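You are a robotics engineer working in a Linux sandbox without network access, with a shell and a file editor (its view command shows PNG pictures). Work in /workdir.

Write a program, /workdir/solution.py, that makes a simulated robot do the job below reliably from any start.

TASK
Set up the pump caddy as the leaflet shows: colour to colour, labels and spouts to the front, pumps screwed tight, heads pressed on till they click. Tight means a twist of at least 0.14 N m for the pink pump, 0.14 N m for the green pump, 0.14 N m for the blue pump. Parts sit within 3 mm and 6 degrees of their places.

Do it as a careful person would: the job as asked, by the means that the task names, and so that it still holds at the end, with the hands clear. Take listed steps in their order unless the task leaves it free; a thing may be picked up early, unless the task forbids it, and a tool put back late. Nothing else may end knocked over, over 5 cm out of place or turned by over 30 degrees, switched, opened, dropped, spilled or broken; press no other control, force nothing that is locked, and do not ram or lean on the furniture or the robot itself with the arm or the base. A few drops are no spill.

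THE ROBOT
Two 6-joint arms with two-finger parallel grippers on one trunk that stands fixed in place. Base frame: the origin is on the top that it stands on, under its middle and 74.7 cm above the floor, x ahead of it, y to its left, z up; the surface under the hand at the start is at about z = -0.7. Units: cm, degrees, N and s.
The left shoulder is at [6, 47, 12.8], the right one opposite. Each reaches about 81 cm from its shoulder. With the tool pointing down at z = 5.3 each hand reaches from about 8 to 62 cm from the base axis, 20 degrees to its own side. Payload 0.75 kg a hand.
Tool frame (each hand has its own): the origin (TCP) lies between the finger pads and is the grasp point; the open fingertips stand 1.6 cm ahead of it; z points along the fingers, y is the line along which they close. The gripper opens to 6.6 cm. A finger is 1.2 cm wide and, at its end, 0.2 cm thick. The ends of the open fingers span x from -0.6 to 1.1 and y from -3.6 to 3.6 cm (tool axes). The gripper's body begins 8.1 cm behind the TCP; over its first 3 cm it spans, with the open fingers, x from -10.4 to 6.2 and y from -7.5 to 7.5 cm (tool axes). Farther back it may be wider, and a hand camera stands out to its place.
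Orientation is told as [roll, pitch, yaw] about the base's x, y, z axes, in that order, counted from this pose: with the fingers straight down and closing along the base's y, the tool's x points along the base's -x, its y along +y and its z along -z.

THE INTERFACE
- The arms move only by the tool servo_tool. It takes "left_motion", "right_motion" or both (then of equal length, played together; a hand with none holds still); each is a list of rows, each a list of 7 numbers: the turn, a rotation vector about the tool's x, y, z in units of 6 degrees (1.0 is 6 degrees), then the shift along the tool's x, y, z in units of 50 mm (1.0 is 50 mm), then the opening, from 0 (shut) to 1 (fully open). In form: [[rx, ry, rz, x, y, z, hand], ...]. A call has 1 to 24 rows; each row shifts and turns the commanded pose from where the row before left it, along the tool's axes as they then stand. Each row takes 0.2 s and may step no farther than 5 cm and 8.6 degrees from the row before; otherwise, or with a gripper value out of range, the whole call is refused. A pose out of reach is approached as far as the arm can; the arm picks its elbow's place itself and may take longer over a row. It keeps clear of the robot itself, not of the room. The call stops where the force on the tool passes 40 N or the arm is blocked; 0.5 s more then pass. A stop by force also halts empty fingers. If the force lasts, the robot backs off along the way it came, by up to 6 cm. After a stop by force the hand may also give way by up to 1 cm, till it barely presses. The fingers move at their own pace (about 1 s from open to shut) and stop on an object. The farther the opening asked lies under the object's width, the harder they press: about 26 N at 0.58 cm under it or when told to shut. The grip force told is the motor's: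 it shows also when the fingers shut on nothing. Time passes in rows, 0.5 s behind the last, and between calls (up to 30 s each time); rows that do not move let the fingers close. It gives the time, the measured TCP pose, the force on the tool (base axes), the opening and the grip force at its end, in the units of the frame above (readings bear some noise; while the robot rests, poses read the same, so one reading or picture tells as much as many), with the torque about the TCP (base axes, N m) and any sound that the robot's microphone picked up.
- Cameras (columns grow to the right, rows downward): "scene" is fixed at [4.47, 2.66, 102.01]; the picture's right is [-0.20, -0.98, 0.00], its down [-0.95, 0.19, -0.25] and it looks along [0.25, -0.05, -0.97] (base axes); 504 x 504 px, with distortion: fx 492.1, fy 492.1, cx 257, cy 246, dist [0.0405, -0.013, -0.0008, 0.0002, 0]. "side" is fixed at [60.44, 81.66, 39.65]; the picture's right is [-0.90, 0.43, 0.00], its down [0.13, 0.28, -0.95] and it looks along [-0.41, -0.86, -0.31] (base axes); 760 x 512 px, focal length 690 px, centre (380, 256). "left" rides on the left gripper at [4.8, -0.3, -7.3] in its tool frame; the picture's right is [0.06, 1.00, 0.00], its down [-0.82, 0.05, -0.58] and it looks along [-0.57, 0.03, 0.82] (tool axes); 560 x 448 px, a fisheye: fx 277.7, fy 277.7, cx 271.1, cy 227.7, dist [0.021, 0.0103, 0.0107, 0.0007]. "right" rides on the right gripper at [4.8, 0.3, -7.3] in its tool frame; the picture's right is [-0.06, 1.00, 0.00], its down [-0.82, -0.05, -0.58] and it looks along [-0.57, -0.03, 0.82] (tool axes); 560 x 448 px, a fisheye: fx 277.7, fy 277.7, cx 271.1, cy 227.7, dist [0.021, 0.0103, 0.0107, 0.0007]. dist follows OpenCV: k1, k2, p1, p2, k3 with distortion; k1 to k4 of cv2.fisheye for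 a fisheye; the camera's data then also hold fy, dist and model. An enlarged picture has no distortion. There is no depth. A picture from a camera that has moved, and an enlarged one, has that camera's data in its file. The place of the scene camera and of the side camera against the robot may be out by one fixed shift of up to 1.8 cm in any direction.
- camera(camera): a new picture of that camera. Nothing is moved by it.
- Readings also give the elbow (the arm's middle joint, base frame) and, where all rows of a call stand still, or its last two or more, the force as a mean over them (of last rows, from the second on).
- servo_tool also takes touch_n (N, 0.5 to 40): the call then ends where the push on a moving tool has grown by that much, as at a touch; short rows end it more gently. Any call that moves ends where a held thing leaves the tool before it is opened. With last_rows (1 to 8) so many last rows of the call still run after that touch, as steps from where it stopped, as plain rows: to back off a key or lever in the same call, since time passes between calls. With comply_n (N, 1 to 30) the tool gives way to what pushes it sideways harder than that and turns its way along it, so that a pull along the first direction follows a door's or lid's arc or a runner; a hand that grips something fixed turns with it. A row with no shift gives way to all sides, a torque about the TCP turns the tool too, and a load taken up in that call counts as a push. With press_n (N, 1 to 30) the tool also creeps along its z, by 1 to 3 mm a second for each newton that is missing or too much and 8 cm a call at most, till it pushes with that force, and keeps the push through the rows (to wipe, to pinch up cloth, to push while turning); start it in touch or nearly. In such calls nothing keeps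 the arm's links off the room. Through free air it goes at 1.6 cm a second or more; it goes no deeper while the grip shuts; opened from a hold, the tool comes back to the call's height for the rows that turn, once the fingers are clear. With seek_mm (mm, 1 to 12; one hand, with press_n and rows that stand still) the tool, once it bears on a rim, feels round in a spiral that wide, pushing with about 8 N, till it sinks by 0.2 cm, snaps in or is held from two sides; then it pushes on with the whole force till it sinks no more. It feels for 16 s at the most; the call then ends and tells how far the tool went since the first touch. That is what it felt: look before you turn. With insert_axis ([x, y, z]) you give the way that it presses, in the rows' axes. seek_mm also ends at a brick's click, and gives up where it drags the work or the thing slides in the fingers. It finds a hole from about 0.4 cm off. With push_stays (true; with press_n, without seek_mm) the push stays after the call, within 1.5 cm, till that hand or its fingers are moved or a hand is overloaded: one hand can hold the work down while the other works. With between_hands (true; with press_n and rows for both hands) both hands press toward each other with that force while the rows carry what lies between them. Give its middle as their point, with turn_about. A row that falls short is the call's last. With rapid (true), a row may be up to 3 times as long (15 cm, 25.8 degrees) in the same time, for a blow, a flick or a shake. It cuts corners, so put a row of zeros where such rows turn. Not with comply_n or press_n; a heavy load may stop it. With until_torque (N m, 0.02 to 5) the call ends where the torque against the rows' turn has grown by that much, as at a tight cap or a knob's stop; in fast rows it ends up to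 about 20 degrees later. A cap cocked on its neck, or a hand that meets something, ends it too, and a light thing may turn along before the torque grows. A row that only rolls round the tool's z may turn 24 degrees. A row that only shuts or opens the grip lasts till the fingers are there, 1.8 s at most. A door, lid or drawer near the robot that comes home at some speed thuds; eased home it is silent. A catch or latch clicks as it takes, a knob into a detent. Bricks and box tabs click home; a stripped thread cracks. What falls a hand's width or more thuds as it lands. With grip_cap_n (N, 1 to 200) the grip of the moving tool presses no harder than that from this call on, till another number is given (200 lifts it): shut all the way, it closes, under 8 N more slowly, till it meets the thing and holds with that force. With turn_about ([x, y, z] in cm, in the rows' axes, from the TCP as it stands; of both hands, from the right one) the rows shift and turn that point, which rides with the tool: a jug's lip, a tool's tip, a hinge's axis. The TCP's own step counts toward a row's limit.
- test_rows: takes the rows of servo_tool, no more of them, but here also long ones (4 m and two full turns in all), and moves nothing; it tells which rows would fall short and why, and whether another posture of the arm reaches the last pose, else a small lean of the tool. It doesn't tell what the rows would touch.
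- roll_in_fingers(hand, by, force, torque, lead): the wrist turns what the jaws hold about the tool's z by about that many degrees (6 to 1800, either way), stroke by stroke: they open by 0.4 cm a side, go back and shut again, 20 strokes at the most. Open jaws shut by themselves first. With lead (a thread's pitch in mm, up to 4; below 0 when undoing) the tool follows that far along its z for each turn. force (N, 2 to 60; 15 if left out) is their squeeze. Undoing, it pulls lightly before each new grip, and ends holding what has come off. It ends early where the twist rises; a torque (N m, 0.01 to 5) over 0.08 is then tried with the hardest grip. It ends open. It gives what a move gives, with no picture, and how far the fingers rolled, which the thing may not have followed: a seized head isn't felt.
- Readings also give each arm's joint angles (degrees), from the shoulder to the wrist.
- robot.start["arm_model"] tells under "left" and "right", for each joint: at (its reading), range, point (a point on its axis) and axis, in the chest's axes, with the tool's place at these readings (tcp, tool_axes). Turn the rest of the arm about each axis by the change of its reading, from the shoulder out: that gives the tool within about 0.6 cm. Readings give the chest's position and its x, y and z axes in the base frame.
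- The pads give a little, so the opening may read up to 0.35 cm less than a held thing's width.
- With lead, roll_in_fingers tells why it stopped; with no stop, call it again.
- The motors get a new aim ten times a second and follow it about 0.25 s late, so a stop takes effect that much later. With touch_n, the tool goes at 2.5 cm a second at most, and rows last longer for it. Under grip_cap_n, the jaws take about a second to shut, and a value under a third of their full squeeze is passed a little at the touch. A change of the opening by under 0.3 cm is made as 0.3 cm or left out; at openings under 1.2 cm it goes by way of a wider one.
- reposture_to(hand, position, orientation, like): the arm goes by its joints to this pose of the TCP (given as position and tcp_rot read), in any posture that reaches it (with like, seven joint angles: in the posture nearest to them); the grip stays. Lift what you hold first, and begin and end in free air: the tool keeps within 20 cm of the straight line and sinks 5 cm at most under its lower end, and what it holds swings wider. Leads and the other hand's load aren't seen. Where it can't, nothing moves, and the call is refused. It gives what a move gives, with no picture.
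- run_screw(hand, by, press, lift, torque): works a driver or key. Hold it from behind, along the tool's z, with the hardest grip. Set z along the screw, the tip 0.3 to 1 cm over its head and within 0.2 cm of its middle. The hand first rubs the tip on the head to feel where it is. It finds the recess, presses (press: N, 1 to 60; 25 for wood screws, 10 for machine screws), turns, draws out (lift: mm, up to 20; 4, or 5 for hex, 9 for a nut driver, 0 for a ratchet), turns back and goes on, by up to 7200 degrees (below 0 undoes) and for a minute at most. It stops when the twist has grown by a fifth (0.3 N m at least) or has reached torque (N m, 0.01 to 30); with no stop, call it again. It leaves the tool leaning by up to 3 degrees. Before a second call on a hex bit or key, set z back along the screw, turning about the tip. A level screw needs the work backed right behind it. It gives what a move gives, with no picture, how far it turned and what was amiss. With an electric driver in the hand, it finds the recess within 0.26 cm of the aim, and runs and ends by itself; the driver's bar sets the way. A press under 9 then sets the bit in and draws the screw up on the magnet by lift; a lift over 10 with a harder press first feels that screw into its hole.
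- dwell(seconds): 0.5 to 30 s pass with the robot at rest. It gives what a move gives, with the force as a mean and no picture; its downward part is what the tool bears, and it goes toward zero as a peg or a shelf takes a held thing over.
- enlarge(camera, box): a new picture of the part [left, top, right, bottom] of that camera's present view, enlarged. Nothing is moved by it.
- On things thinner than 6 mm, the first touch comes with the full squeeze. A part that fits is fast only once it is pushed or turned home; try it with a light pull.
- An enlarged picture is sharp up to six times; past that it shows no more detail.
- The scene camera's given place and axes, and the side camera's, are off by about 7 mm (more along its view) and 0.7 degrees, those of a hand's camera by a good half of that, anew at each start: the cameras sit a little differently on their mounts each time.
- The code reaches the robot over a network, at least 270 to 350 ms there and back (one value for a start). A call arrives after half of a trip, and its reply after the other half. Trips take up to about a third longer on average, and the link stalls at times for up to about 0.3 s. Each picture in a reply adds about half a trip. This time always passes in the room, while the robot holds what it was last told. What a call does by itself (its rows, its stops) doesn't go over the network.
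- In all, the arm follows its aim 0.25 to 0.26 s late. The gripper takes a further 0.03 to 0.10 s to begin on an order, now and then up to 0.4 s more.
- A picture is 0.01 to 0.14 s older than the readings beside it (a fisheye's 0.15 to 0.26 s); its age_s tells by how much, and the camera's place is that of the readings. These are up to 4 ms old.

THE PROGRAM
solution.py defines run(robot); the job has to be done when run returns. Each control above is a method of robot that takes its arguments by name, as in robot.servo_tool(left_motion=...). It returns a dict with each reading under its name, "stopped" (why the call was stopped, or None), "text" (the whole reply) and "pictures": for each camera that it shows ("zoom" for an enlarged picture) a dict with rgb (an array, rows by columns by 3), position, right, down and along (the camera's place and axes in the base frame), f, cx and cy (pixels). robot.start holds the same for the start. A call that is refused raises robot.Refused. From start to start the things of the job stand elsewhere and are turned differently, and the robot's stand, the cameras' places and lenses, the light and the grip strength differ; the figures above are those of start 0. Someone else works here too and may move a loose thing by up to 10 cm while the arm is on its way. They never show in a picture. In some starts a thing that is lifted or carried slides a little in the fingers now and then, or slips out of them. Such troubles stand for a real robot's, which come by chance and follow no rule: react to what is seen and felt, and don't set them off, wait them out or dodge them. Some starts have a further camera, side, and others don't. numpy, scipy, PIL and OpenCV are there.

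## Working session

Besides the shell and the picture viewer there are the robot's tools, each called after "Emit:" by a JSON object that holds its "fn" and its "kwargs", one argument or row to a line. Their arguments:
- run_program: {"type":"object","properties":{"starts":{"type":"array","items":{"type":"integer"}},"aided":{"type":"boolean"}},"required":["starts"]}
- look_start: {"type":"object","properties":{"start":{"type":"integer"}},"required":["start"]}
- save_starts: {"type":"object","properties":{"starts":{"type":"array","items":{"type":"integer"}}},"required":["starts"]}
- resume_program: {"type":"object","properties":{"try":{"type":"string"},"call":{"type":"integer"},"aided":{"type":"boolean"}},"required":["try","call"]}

Start 0 reads:
time_s: 0.0
left_position: [34.85, 6.56, 22.25]
left_tcp_rot: [0.8, 0.6, -0.1]
left_contact_force: [0.0, 0.1, -0.7]
left_wrist_torque: [-0.01, -0.01, 0.03]
left_width: 6.6
left_grip_force: 0.1
left_joint angles: [54.5, 31.8, 0.0, 44.7, 0.0, 104.5, 54.4]
left_elbow: [18.08, 29.99, 35.22]
right_position: [30.3, -18.37, 29.12]
right_tcp_rot: [-0.5, 0.4, 0.0]
right_contact_force: [0.1, 0.9, -0.4]
right_wrist_torque: [0.01, -0.02, 0.0]
right_width: 6.6
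right_grip_force: 0.0
right_joint angles: [49.7, 5.1, 0.0, 71.6, 0.0, 104.0, 49.6]
right_elbow: [11.49, -40.39, 42.2]
chest position: [0.01, -0.01, 12.81]
chest axes: [[1.0, -0.0004, 0.0], [0.0004, 1.0, 0.0], [0.0, 0.0, 1.0]]
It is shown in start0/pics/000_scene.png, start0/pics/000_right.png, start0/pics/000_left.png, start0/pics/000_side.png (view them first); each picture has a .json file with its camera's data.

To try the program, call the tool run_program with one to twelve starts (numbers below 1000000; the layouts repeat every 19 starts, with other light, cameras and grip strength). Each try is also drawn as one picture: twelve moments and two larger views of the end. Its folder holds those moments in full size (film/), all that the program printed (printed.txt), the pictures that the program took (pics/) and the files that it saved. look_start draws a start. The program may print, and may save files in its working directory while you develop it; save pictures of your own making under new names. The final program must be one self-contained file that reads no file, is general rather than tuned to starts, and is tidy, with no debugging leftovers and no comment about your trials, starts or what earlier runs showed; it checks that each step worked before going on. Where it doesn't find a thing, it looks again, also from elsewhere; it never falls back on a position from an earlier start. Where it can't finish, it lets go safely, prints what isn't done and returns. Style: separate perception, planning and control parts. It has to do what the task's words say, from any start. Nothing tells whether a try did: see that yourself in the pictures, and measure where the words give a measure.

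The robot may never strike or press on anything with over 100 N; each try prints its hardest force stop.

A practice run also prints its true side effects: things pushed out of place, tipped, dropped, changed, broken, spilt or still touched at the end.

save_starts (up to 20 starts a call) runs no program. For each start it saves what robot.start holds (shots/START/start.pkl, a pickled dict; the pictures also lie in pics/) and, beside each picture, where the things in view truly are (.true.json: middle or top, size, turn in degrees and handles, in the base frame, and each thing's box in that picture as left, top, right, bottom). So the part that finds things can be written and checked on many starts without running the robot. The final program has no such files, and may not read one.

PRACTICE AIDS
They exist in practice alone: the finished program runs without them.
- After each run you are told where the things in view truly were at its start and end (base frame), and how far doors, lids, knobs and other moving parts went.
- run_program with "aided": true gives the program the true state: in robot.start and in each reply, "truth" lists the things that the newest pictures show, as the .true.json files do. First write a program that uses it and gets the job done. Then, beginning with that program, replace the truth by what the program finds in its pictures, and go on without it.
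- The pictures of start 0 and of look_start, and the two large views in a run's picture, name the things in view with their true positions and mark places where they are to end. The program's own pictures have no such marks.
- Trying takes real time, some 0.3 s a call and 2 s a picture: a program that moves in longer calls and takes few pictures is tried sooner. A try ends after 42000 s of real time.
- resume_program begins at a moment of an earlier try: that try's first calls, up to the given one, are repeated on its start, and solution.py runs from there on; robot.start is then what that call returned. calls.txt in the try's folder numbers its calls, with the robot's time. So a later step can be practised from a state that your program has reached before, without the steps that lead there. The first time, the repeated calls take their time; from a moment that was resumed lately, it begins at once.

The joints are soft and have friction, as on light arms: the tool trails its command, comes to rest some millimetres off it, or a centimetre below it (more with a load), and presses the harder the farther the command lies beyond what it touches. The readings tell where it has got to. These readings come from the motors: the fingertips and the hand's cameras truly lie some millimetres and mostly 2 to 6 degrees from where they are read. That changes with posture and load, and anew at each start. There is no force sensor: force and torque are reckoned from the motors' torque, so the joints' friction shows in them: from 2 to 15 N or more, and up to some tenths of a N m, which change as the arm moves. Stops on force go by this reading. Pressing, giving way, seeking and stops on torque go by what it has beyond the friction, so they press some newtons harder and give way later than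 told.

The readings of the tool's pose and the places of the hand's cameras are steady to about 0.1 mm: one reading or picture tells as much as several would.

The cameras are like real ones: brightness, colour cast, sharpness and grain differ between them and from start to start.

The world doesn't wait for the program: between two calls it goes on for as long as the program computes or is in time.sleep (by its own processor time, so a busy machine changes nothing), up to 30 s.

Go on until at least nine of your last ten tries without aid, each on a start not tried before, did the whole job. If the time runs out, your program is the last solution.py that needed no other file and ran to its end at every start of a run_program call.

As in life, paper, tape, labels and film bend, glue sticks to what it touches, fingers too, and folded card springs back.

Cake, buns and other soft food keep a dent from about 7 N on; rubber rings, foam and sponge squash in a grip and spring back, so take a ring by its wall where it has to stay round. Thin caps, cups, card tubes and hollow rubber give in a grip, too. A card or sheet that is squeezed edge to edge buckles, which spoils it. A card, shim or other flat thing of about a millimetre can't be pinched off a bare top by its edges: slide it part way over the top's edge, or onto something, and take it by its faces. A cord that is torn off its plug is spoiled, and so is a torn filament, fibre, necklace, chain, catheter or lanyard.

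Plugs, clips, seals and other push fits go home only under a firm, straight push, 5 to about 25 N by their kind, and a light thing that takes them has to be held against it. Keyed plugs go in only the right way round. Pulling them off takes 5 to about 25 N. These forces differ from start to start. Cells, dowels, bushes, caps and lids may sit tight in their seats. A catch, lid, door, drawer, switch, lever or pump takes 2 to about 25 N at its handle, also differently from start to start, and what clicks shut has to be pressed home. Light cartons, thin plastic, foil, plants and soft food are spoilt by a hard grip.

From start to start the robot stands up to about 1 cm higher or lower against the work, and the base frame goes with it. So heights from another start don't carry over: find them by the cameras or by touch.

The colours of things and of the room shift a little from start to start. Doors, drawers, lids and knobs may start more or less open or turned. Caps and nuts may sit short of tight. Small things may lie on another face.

```bash
cd /workdir; ls -laR . | head -50; cat start0/pics/*.json; nproc; free -g; python3 -c "import cv2, scipy, numpy; print(cv2.__version__, scipy.__version__, numpy.__version__)"
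```

```text
.:
total 16
drwxr-xr-x  4 agent agent 4096 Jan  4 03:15 .
drwxr-xr-x 22 root  root  4096 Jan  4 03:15 ..
drwxr-xr-x  2 agent agent 4096 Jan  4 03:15 pics
drwxr-xr-x  3 agent agent 4096 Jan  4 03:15 start0

./pics:
total 8
drwxr-xr-x 2 agent agent 4096 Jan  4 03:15 .
drwxr-xr-x 4 agent agent 4096 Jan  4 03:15 ..

./start0:
total 12
drwxr-xr-x 3 agent agent 4096 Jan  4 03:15 .
drwxr-xr-x 4 agent agent 4096 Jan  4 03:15 ..
drwxr-xr-x 2 agent agent 4096 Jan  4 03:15 pics

./start0/pics:
total 1768
drwxr-xr-x 2 agent agent   4096 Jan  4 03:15 .
drwxr-xr-x 3 agent agent   4096 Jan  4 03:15 ..
-rw-r--r-- 1 agent agent    266 Jan  1  1970 000_left.json
-rw-r--r-- 1 agent agent 354458 Jan  1  1970 000_left.png
-rw-r--r-- 1 agent agent    271 Jan  1  1970 000_right.json
-rw-r--r-- 1 agent agent 393973 Jan  1  1970 000_right.png
-rw-r--r-- 1 agent agent    273 Jan  1  1970 000_scene.json
-rw-r--r-- 1 agent agent 359135 Jan  1  1970 000_scene.png
-rw-r--r-- 1 agent agent    194 Jan  1  1970 000_side.json
-rw-r--r-- 1 agent agent 669941 Jan  1  1970 000_side.png
{"position": [30.2, 6.25, 29.47], "right": [-0.0582, 0.9982, 0.015], "down": [0.8219, 0.0393, 0.5683], "along": [0.5667, 0.0454, -0.8227], "f": 277.7, "cx": 271.1, "cy": 227.7, "fy": 277.7, "dist": [0.021, 0.0103, 0.0107, 0.0007], "model": "fisheye", "age_s": 0.231}{"position": [25.55, -18.03, 36.41], "right": [0.0603, 0.9982, -0.0088], "down": [0.8201, -0.0446, 0.5705], "along": [0.5691, -0.0416, -0.8212], "f": 277.7, "cx": 271.1, "cy": 227.7, "fy": 277.7, "dist": [0.021, 0.0103, 0.0107, 0.0007], "model": "fisheye", "age_s": 0.21}{"position": [4.47, 2.66, 102.01], "right": [-0.1968, -0.9805, 0.0], "down": [-0.9488, 0.1904, -0.2522], "along": [0.2472, -0.0496, -0.9677], "f": 492.1, "cx": 257.0, "cy": 246.0, "fy":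 492.1, "dist": [0.0405, -0.013, -0.0008, 0.0002, 0], "model": "radial", "age_s": 0.048}{"position": [60.44, 81.66, 39.65], "right": [-0.904, 0.4275, 0.0], "down": [0.1341, 0.2836, -0.9495], "along": [-0.4059, -0.8584, -0.3138], "f": 690.4, "cx": 380.0, "cy": 256.0, "age_s": 0.063}2
               total        used        free      shared  buff/cache   available
Mem:               3           0           3           0           0           3
Swap:              0           0           0
4.12.0 1.16.1 2.3.5
```

View /workdir/start0/pics/000_scene.png

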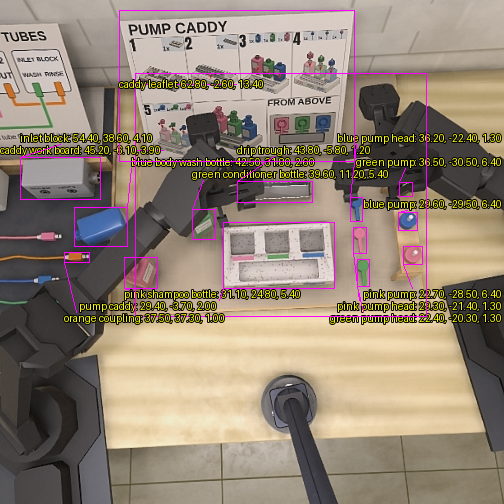

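View /workdir/start0/pics/000_side.png

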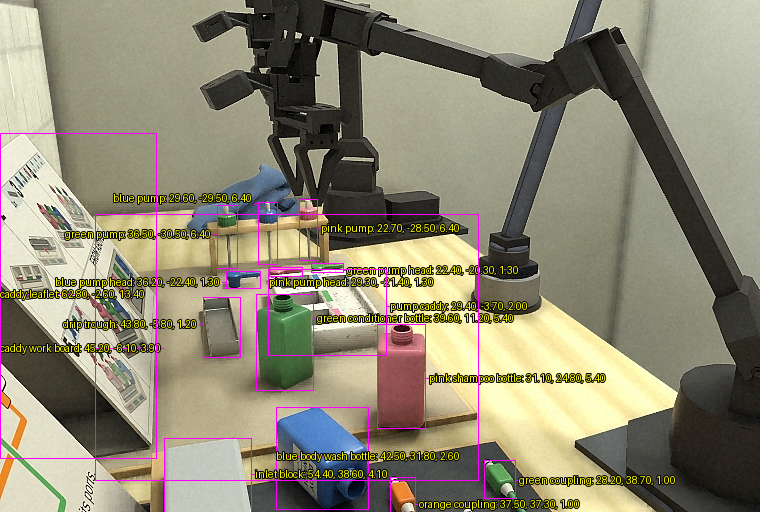

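View /workdir/start0/pics/000_left.png

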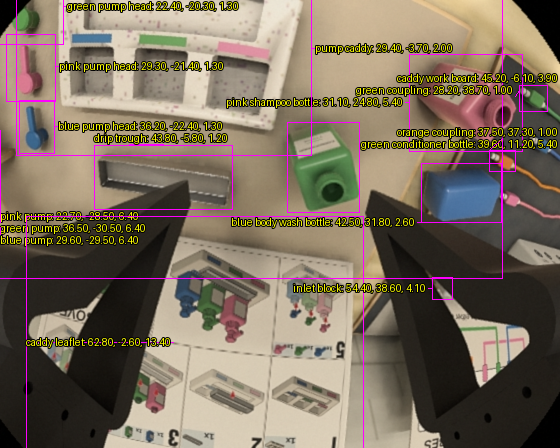

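View /workdir/start0/pics/000_right.png

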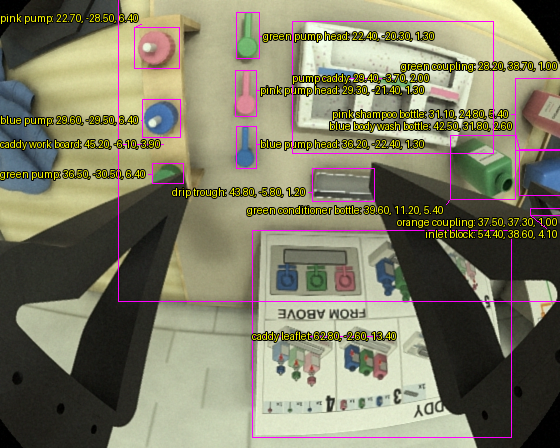

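Emit:
{"fn": "save_starts", "kwargs": {
  "starts": [0,1,2,3,4,5,6,7,8,9,10,11,12,13,14,15,16,17,18]
}}

```text
shots/0: start.pkl, pics/000_scene.true.json, pics/000_right.true.json, pics/000_left.true.json, pics/000_side.true.json
shots/1: start.pkl, pics/000_scene.true.json, pics/000_right.true.json, pics/000_left.true.json, pics/000_side.true.json
shots/2: start.pkl, pics/000_scene.true.json, pics/000_right.true.json, pics/000_left.true.json, pics/000_side.true.json
shots/3: start.pkl, pics/000_scene.true.json, pics/000_right.true.json, pics/000_left.true.json, pics/000_side.true.json
shots/4: start.pkl, pics/000_scene.true.json, pics/000_right.true.json, pics/000_left.true.json, pics/000_side.true.json
shots/5: start.pkl, pics/000_scene.true.json, pics/000_right.true.json, pics/000_left.true.json, pics/000_side.true.json
shots/6: start.pkl, pics/000_scene.true.json, pics/000_right.true.json, pics/000_left.true.json, pics/000_side.true.json
shots/7: start.pkl, pics/000_scene.true.json, pics/000_right.true.json, pics/000_left.true.json, pics/000_side.true.json
shots/8: start.pkl, pics/000_scene.true.json, pics/000_right.true.json, pics/000_left.true.json, pics/000_side.true.json
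shots/9: start.pkl, pics/000_scene.true.json, pics/000_right.true.json, pics/000_left.true.json, pics/000_side.true.json
shots/10: start.pkl, pics/000_scene.true.json, pics/000_right.true.json, pics/000_left.true.json, pics/000_side.true.json
shots/11: start.pkl, pics/000_scene.true.json, pics/000_right.true.json, pics/000_left.true.json, pics/000_side.true.json
shots/12: start.pkl, pics/000_scene.true.json, pics/000_right.true.json, pics/000_left.true.json, pics/000_side.true.json
shots/13: start.pkl, pics/000_scene.true.json, pics/000_right.true.json, pics/000_left.true.json, pics/000_side.true.json
shots/14: start.pkl, pics/000_scene.true.json, pics/000_right.true.json, pics/000_left.true.json, pics/000_side.true.json
shots/15: start.pkl, pics/000_scene.true.json, pics/000_right.true.json, pics/000_left.true.json, pics/000_side.true.json
shots/16: start.pkl, pics/000_scene.true.json, pics/000_right.true.json, pics/000_left.true.json, pics/000_side.true.json
shots/17: start.pkl, pics/000_scene.true.json, pics/000_right.true.json, pics/000_left.true.json, pics/000_side.true.json
shots/18: start.pkl, pics/000_scene.true.json, pics/000_right.true.json, pics/000_left.true.json, pics/000_side.true.json
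```

```bash
cd /workdir; ls shots/0 shots/0/pics; cat shots/0/pics/000_scene.true.json; echo; python3 -c "
import pickle
s=pickle.load(open('shots/0/start.pkl','rb'))
for k,v in s.items():
    if k=='pictures':
        for c,p in v.items(): print(c,{a:(b if a!='rgb' else b.shape) for a,b in p.items()})
    else: print(k,':',v)
"
```

```text
shots/0:
pics
start.pkl

shots/0/pics:
000_left.json
000_left.png
000_left.true.json
000_right.json
000_right.png
000_right.true.json
000_scene.json
000_scene.png
000_scene.true.json
000_side.json
000_side.png
000_side.true.json
{"time_s": 0.0, "things": [{"name": "pink shampoo bottle", "centre": [31.1, 24.8, 5.4], "size": [4.9, 4.9, 10.5], "yaw": -28.0, "tilt": 0, "foot_top_z": [0.2, 10.7], "box": [124, 257, 157, 288]}, {"name": "green conditioner bottle", "centre": [39.6, 11.2, 5.4], "size": [4.9, 4.9, 10.5], "yaw": -67.0, "tilt": 0, "foot_top_z": [0.2, 10.7], "box": [192, 209, 215, 239]}, {"name": "blue body wash bottle", "centre": [42.5, 31.8, 2.6], "size": [4.9, 4.9, 10.5], "yaw": 99.0, "tilt": 90, "foot_top_z": [0.2, 5.1], "box": [74, 207, 127, 246]}, {"name": "drip trough", "centre": [43.8, -5.8, 1.2], "size": [16.0, 3.8, 2.0], "yaw": -99.0, "tilt": 0, "foot_top_z": [0.2, 2.2], "box": [237, 181, 312, 202]}, {"name": "pink pump", "centre": [22.7, -28.5, 6.4], "size": [3.2, 3.2, 11.2], "yaw": -99.0, "tilt": 0, "foot_top_z": [0.8, 12.0], "box": [403, 246, 422, 264]}, {"name": "pink pump head", "centre": [29.3, -21.4, 1.3], "size": [2.5, 5.5, 2.3], "yaw": -99.0, "tilt": 0, "foot_top_z": [0.2, 2.5], "box": [353, 227, 366, 253]}, {"name": "green pump", "centre": [36.5, -30.5, 6.4], "size": [3.2, 3.2, 11.2], "yaw": -99.0, "tilt": 0, "foot_top_z": [0.8, 12.0], "box": [399, 182, 412, 196]}, {"name": "green pump head", "centre": [22.4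, -20.3, 1.3], "size": [2.5, 5.5, 2.3], "yaw": -99.0, "tilt": 0, "foot_top_z": [0.2, 2.5], "box": [357, 259, 369, 286]}, {"name": "blue pump", "centre": [29.6, -29.5, 6.4], "size": [3.2, 3.2, 11.2], "yaw": -99.0, "tilt": 0, "foot_top_z": [0.8, 12.0], "box": [398, 212, 417, 230]}, {"name": "blue pump head", "centre": [36.2, -22.4, 1.3], "size": [2.5, 5.5, 2.3], "yaw": -99.0, "tilt": 0, "foot_top_z": [0.2, 2.5], "box": [350, 197, 362, 221]}, {"name": "pump caddy", "centre": [29.4, -3.7, 2.0], "size": [22.5, 12.5, 3.6], "yaw": -99.0, "tilt": 0, "foot_top_z": [0.2, 3.8], "box": [223, 222, 334, 288]}, {"name": "caddy work board", "centre": [45.2, -6.1, 3.9], "size": [60.0, 54.0, 9.3], "yaw": -99.0, "tilt": 0, "foot_top_z": [-0.7, 8.6], "box": [135, 73, 426, 316]}, {"name": "caddy leaflet", "centre": [62.8, -2.6, 13.4], "size": [42.0, 19.3, 26.5], "yaw": -99.0, "tilt": 0, "foot_top_z": [0.2, 26.7], "box": [119, 10, 354, 161]}, {"name": "orange coupling", "centre": [37.5, 37.3, 1.0], "size": [1.6, 1.6, 4.1], "yaw": -106.0, "tilt": 90, "foot_top_z": [0.2, 1.8], "box": [64, 252, 89, 262]}, {"name": "green coupling", "centre": [28.2, 38.7, 1.0], "size": [1.6, 1.6, 4.1], "yaw": -106.0, "tilt": 90, "foot_top_z": [0.2, 1.8]}, {"name": "inlet block", "centre": [54.4, 38.6, 4.1], "size": [16.1, 6.0, 7.8], "yaw": -99.0, "tilt": 0, "foot_top_z": [0.2, 8.0], "box": [20, 157, 100, 199]}]}
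stopped : None
text : time_s: 0.0
left_position: [34.85, 6.56, 22.25]
left_tcp_rot: [0.8, 0.6, -0.1]
left_contact_force: [0.0, 0.1, -0.7]
left_wrist_torque: [-0.01, -0.01, 0.03]
left_width: 6.6
left_grip_force: 0.1
left_joint angles: [54.5, 31.8, 0.0, 44.7, 0.0, 104.5, 54.4]
left_elbow: [18.08, 29.99, 35.22]
right_position: [30.3, -18.37, 29.12]
right_tcp_rot: [-0.5, 0.4, 0.0]
right_contact_force: [0.1, 0.9, -0.4]
right_wrist_torque: [0.01, -0.02, 0.0]
right_width: 6.6
right_grip_force: 0.0
right_joint angles: [49.7, 5.1, 0.0, 71.6, 0.0, 104.0, 49.6]
right_elbow: [11.49, -40.39, 42.2]
chest position: [0.01, -0.01, 12.81]
chest axes: [[1.0, -0.0004, 0.0], [0.0004, 1.0, 0.0], [0.0, 0.0, 1.0]]
time_s : 0.0
left_position : [34.85, 6.56, 22.25]
left_tcp_rot : [0.8, 0.6, -0.1]
left_contact_force : [0.0, 0.1, -0.7]
left_wrist_torque : [-0.01, -0.01, 0.03]
left_width : 6.6
left_grip_force : 0.1
left_joint angles : [54.5, 31.8, 0.0, 44.7, 0.0, 104.5, 54.4]
left_elbow : [18.08, 29.99, 35.22]
right_position : [30.3, -18.37, 29.12]
right_tcp_rot : [-0.5, 0.4, 0.0]
right_contact_force : [0.1, 0.9, -0.4]
right_wrist_torque : [0.01, -0.02, 0.0]
right_width : 6.6
right_grip_force : 0.0
right_joint angles : [49.7, 5.1, 0.0, 71.6, 0.0, 104.0, 49.6]
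right_elbow : [11.49, -40.39, 42.2]
chest position : [0.01, -0.01, 12.81]
chest axes : [[1.0, -0.0004, 0.0], [0.0004, 1.0, 0.0], [0.0, 0.0, 1.0]]
scene {'position': array([  4.47,   2.66, 102.01]), 'right': array([-0.1968, -0.9805,  0.    ]), 'down': array([-0.9488,  0.1904, -0.2522]), 'along': array([ 0.2472, -0.0496, -0.9677]), 'f': 492.1, 'cx': 257.0, 'cy': 246.0, 'fy': 492.1, 'dist': array([ 0.0405, -0.013 , -0.0008,  0.0002,  0.    ]), 'model': 'radial', 'age_s': 0.048, 'rgb': (504, 504, 3)}
right {'position': array([ 25.55, -18.03,  36.41]), 'right': array([ 0.0603,  0.9982, -0.0088]), 'down': array([ 0.8201, -0.0446,  0.5705]), 'along': array([ 0.5691, -0.0416, -0.8212]), 'f': 277.7, 'cx': 271.1, 'cy': 227.7, 'fy': 277.7, 'dist': array([0.021 , 0.0103, 0.0107, 0.0007]), 'model': 'fisheye', 'age_s': 0.21, 'rgb': (448, 560, 3)}
left {'position': array([30.2 ,  6.25, 29.47]), 'right': array([-0.0582,  0.9982,  0.015 ]), 'down': array([0.8219, 0.0393, 0.5683]), 'along': array([ 0.5667,  0.0454, -0.8227]), 'f': 277.7, 'cx': 271.1, 'cy': 227.7, 'fy': 277.7, 'dist': array([0.021 , 0.0103, 0.0107, 0.0007]), 'model': 'fisheye', 'age_s': 0.231, 'rgb': (448, 560, 3)}
side {'position': array([60.44, 81.66, 39.65]), 'right': array([-0.904 ,  0.4275,  0.    ]), 'down': array([ 0.1341,  0.2836, -0.9495]), 'along': array([-0.4059, -0.8584, -0.3138]), 'f': 690.4, 'cx': 380.0, 'cy': 256.0, 'age_s': 0.063, 'rgb': (512, 760, 3)}
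arm_model : {'left': {'at': [54.48, 31.75, 0.01, 44.69, 0.03, 104.54, 54.39], 'range': [[-175.0, 175.0], [-104.0, 70.0], [0.0, 0.0], [2.0, 178.0], [-175.0, 175.0], [-105.0, 126.0], [-175.0, 175.0]], 'point': [[6.0, 47.0, -4.8], [6.0, 47.0, 0.0], [6.0, 47.0, 0.0], [18.11, 30.03, 22.38], [29.41, 14.2, 27.07], [35.06, 6.29, 29.41], [34.95, 6.44, 18.94]], 'axis': [[0.0, 0.0, -1.0], [0.8139, 0.581, 0.0], [0.0, 0.0, 0.0], [0.8139, 0.581, 0.0], [-0.5648, 0.7912, -0.2344], [0.814, 0.5809, -0.0006], [0.0104, -0.0137, 0.9999]], 'slides': [False, False, False, False, False, False, False], 'tcp': [34.86, 6.56, 9.44], 'tool_axes': [[-1.0, 0.0008, 0.0097], [0.0009, 0.9999, 0.0136], [-0.0097, 0.0137, -0.9999]]}, 'right': {'at': [49.72, 5.09, 0.0, 71.56, -0.03, 104.01, 49.63], 'range': [[-175.0, 175.0], [-104.0, 70.0], [0.0, 0.0], [2.0, 178.0], [-175.0, 175.0], [-105.0, 126.0], [-175.0, 175.0]], 'point': [[6.0, -47.0, -4.8], [6.0, -47.0, 0.0], [6.0, -47.0, 0.0], [11.56, -40.45, 29.36], [24.14, -25.6, 33.98], [30.43, -18.18, 36.29], [30.35, -18.27, 25.81]], 'axis': [[0.0, 0.0, 1.0], [-0.7629, 0.6466, 0.0], [0.0, 0.0, 0.0], [-0.7629, 0.6466, 0.0], [0.6291, 0.7422, 0.231], [-0.7628, 0.6467, -0.0005], [-0.007, -0.0091, -0.9999]], 'slides': [False, False, False, False, False, False, False], 'tcp': [30.3, -18.36, 16.31], 'tool_axes': [[-1.0, -0.0006, 0.0062], [-0.0006, 1.0, -0.0091], [-0.0062, -0.0091, -0.9999]]}}
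```

```bash
cd /workdir; python3 -c "
import json,glob
for s in range(19):
    T={}
    for f in glob.glob(f'shots/{s}/pics/*.true.json'):
        for t in json.load(open(f))['things']: T[t['name']]=t
    print('---',s,[f.split('_')[-1] for f in glob.glob(f'shots/{s}/pics/*.png')])
    for n in sorted(T):
        t=T[n]; print('  ',n,t['centre'],t['size'],t['yaw'],t['tilt'],t['foot_top_z'], {k:v for k,v in t.items() if k not in ('name','centre','size','yaw','tilt','foot_top_z','box')} or '')
" > truth_all.txt; head -130 truth_all.txt
```

```text
--- 0 ['scene.png', 'left.png', 'right.png', 'side.png']
   blue body wash bottle [42.5, 31.8, 2.6] [4.9, 4.9, 10.5] 99.0 90 [0.2, 5.1] 
   blue pump [29.6, -29.5, 6.4] [3.2, 3.2, 11.2] -99.0 0 [0.8, 12.0] 
   blue pump head [36.2, -22.4, 1.3] [2.5, 5.5, 2.3] -99.0 0 [0.2, 2.5] 
   caddy leaflet [62.8, -2.6, 13.4] [42.0, 19.3, 26.5] -99.0 0 [0.2, 26.7] 
   caddy work board [45.2, -6.1, 3.9] [60.0, 54.0, 9.3] -99.0 0 [-0.7, 8.6] 
   drip trough [43.8, -5.8, 1.2] [16.0, 3.8, 2.0] -99.0 0 [0.2, 2.2] 
   green conditioner bottle [39.6, 11.2, 5.4] [4.9, 4.9, 10.5] -67.0 0 [0.2, 10.7] 
   green coupling [28.2, 38.7, 1.0] [1.6, 1.6, 4.1] -106.0 90 [0.2, 1.8] 
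   green pump [36.5, -30.5, 6.4] [3.2, 3.2, 11.2] -99.0 0 [0.8, 12.0] 
   green pump head [22.4, -20.3, 1.3] [2.5, 5.5, 2.3] -99.0 0 [0.2, 2.5] 
   inlet block [54.4, 38.6, 4.1] [16.1, 6.0, 7.8] -99.0 0 [0.2, 8.0] 
   orange coupling [37.5, 37.3, 1.0] [1.6, 1.6, 4.1] -106.0 90 [0.2, 1.8] 
   pink pump [22.7, -28.5, 6.4] [3.2, 3.2, 11.2] -99.0 0 [0.8, 12.0] 
   pink pump head [29.3, -21.4, 1.3] [2.5, 5.5, 2.3] -99.0 0 [0.2, 2.5] 
   pink shampoo bottle [31.1, 24.8, 5.4] [4.9, 4.9, 10.5] -28.0 0 [0.2, 10.7] 
   pump caddy [29.4, -3.7, 2.0] [22.5, 12.5, 3.6] -99.0 0 [0.2, 3.8] 
--- 1 ['scene.png', 'left.png', 'right.png', 'side.png']
   blue body wash bottle [35.8, 30.9, 3.3] [4.9, 4.9, 10.5] -22.0 90 [0.8, 5.7] 
   blue coupling [24.4, 42.0, 1.6] [1.6, 1.6, 4.1] -102.0 90 [0.8, 2.4] 
   blue pump [26.5, -31.5, 7.0] [3.2, 3.2, 11.2] -94.0 0 [1.4, 12.6] 
   blue pump head [32.5, -23.9, 2.0] [2.5, 5.5, 2.3] -94.0 0 [0.8, 3.1] 
   dosing pump [45.7, 60.5, 6.3] [19.0, 8.5, 10.9] -94.0 0 [0.8, 11.7] 
   drip trough [39.5, 2.1, 1.8] [16.0, 3.8, 2.0] 57.0 0 [0.8, 2.8] 
   green conditioner bottle [9.0, 14.1, 5.2] [4.9, 4.9, 10.5] -112.0 0 [-0.1, 10.4] 
   green pump [33.5, -31.9, 7.0] [3.2, 3.2, 11.2] -94.0 0 [1.4, 12.6] 
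   green pump head [18.5, -23.0, 2.0] [2.5, 5.5, 2.3] -94.0 0 [0.8, 3.1] 
   inlet block [45.5, 38.4, 4.7] [16.1, 6.0, 7.8] -94.0 0 [0.8, 8.6] 
   orange coupling [28.7, 35.8, 1.6] [1.6, 1.6, 4.1] -102.0 90 [0.8, 2.4] 
   pink coupling [33.8, 41.4, 1.6] [1.6, 1.6, 4.1] -102.0 90 [0.8, 2.4] 
   pink pump [19.5, -31.0, 7.0] [3.2, 3.2, 11.2] -94.0 0 [1.4, 12.6] 
   pink pump head [25.5, -23.4, 2.0] [2.5, 5.5, 2.3] -94.0 0 [0.8, 3.1] 
   pink shampoo bottle [38.1, -11.4, 6.1] [4.9, 4.9, 10.5] -149.0 0 [0.8, 11.3] 
   tube chart [60.7, 51.0, 14.1] [42.0, 19.3, 26.5] -94.0 0 [0.8, 27.4] 
--- 2 ['scene.png', 'left.png', 'right.png', 'side.png']
   blue body wash bottle [41.4, 16.6, 6.0] [4.9, 4.9, 10.5] 76.0 0 [0.7, 11.2] 
   blue pump [30.5, -31.0, 6.9] [3.2, 3.2, 11.2] -94.0 0 [1.3, 12.5] 
   blue pump head [38.1, -21.4, 1.9] [2.5, 5.5, 2.3] 134.0 0 [0.7, 3.0] Traceback (most recent call last):
  File "<string>", line 9, in <module>
    t=T[n]; print('  ',n,t['centre'],t['size'],t['yaw'],t['tilt'],t['foot_top_z'], {k:v for k,v in t.items() if k not in ('name','centre','size','yaw','tilt','foot_top_z','box')} or '')
                                     ~^^^^^^^^
KeyError: 'size'
```

```bash
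cd /workdir; mkdir -p v; python3 -c "
import cv2,numpy as np
for k,rng in enumerate([range(0,6),range(6,12),range(12,18)]):
    ims=[]
    for s in rng:
        im=cv2.imread(f'shots/{s}/pics/000_scene.png'); im=cv2.resize(im,(600,600)); cv2.putText(im,str(s),(10,590),0,1,(0,0,255),2); ims.append(im)
    cv2.imwrite(f'v/scenes{k}.png',np.vstack([np.hstack(ims[:3]),np.hstack(ims[3:])]))
"
```

```text
(no output)
```

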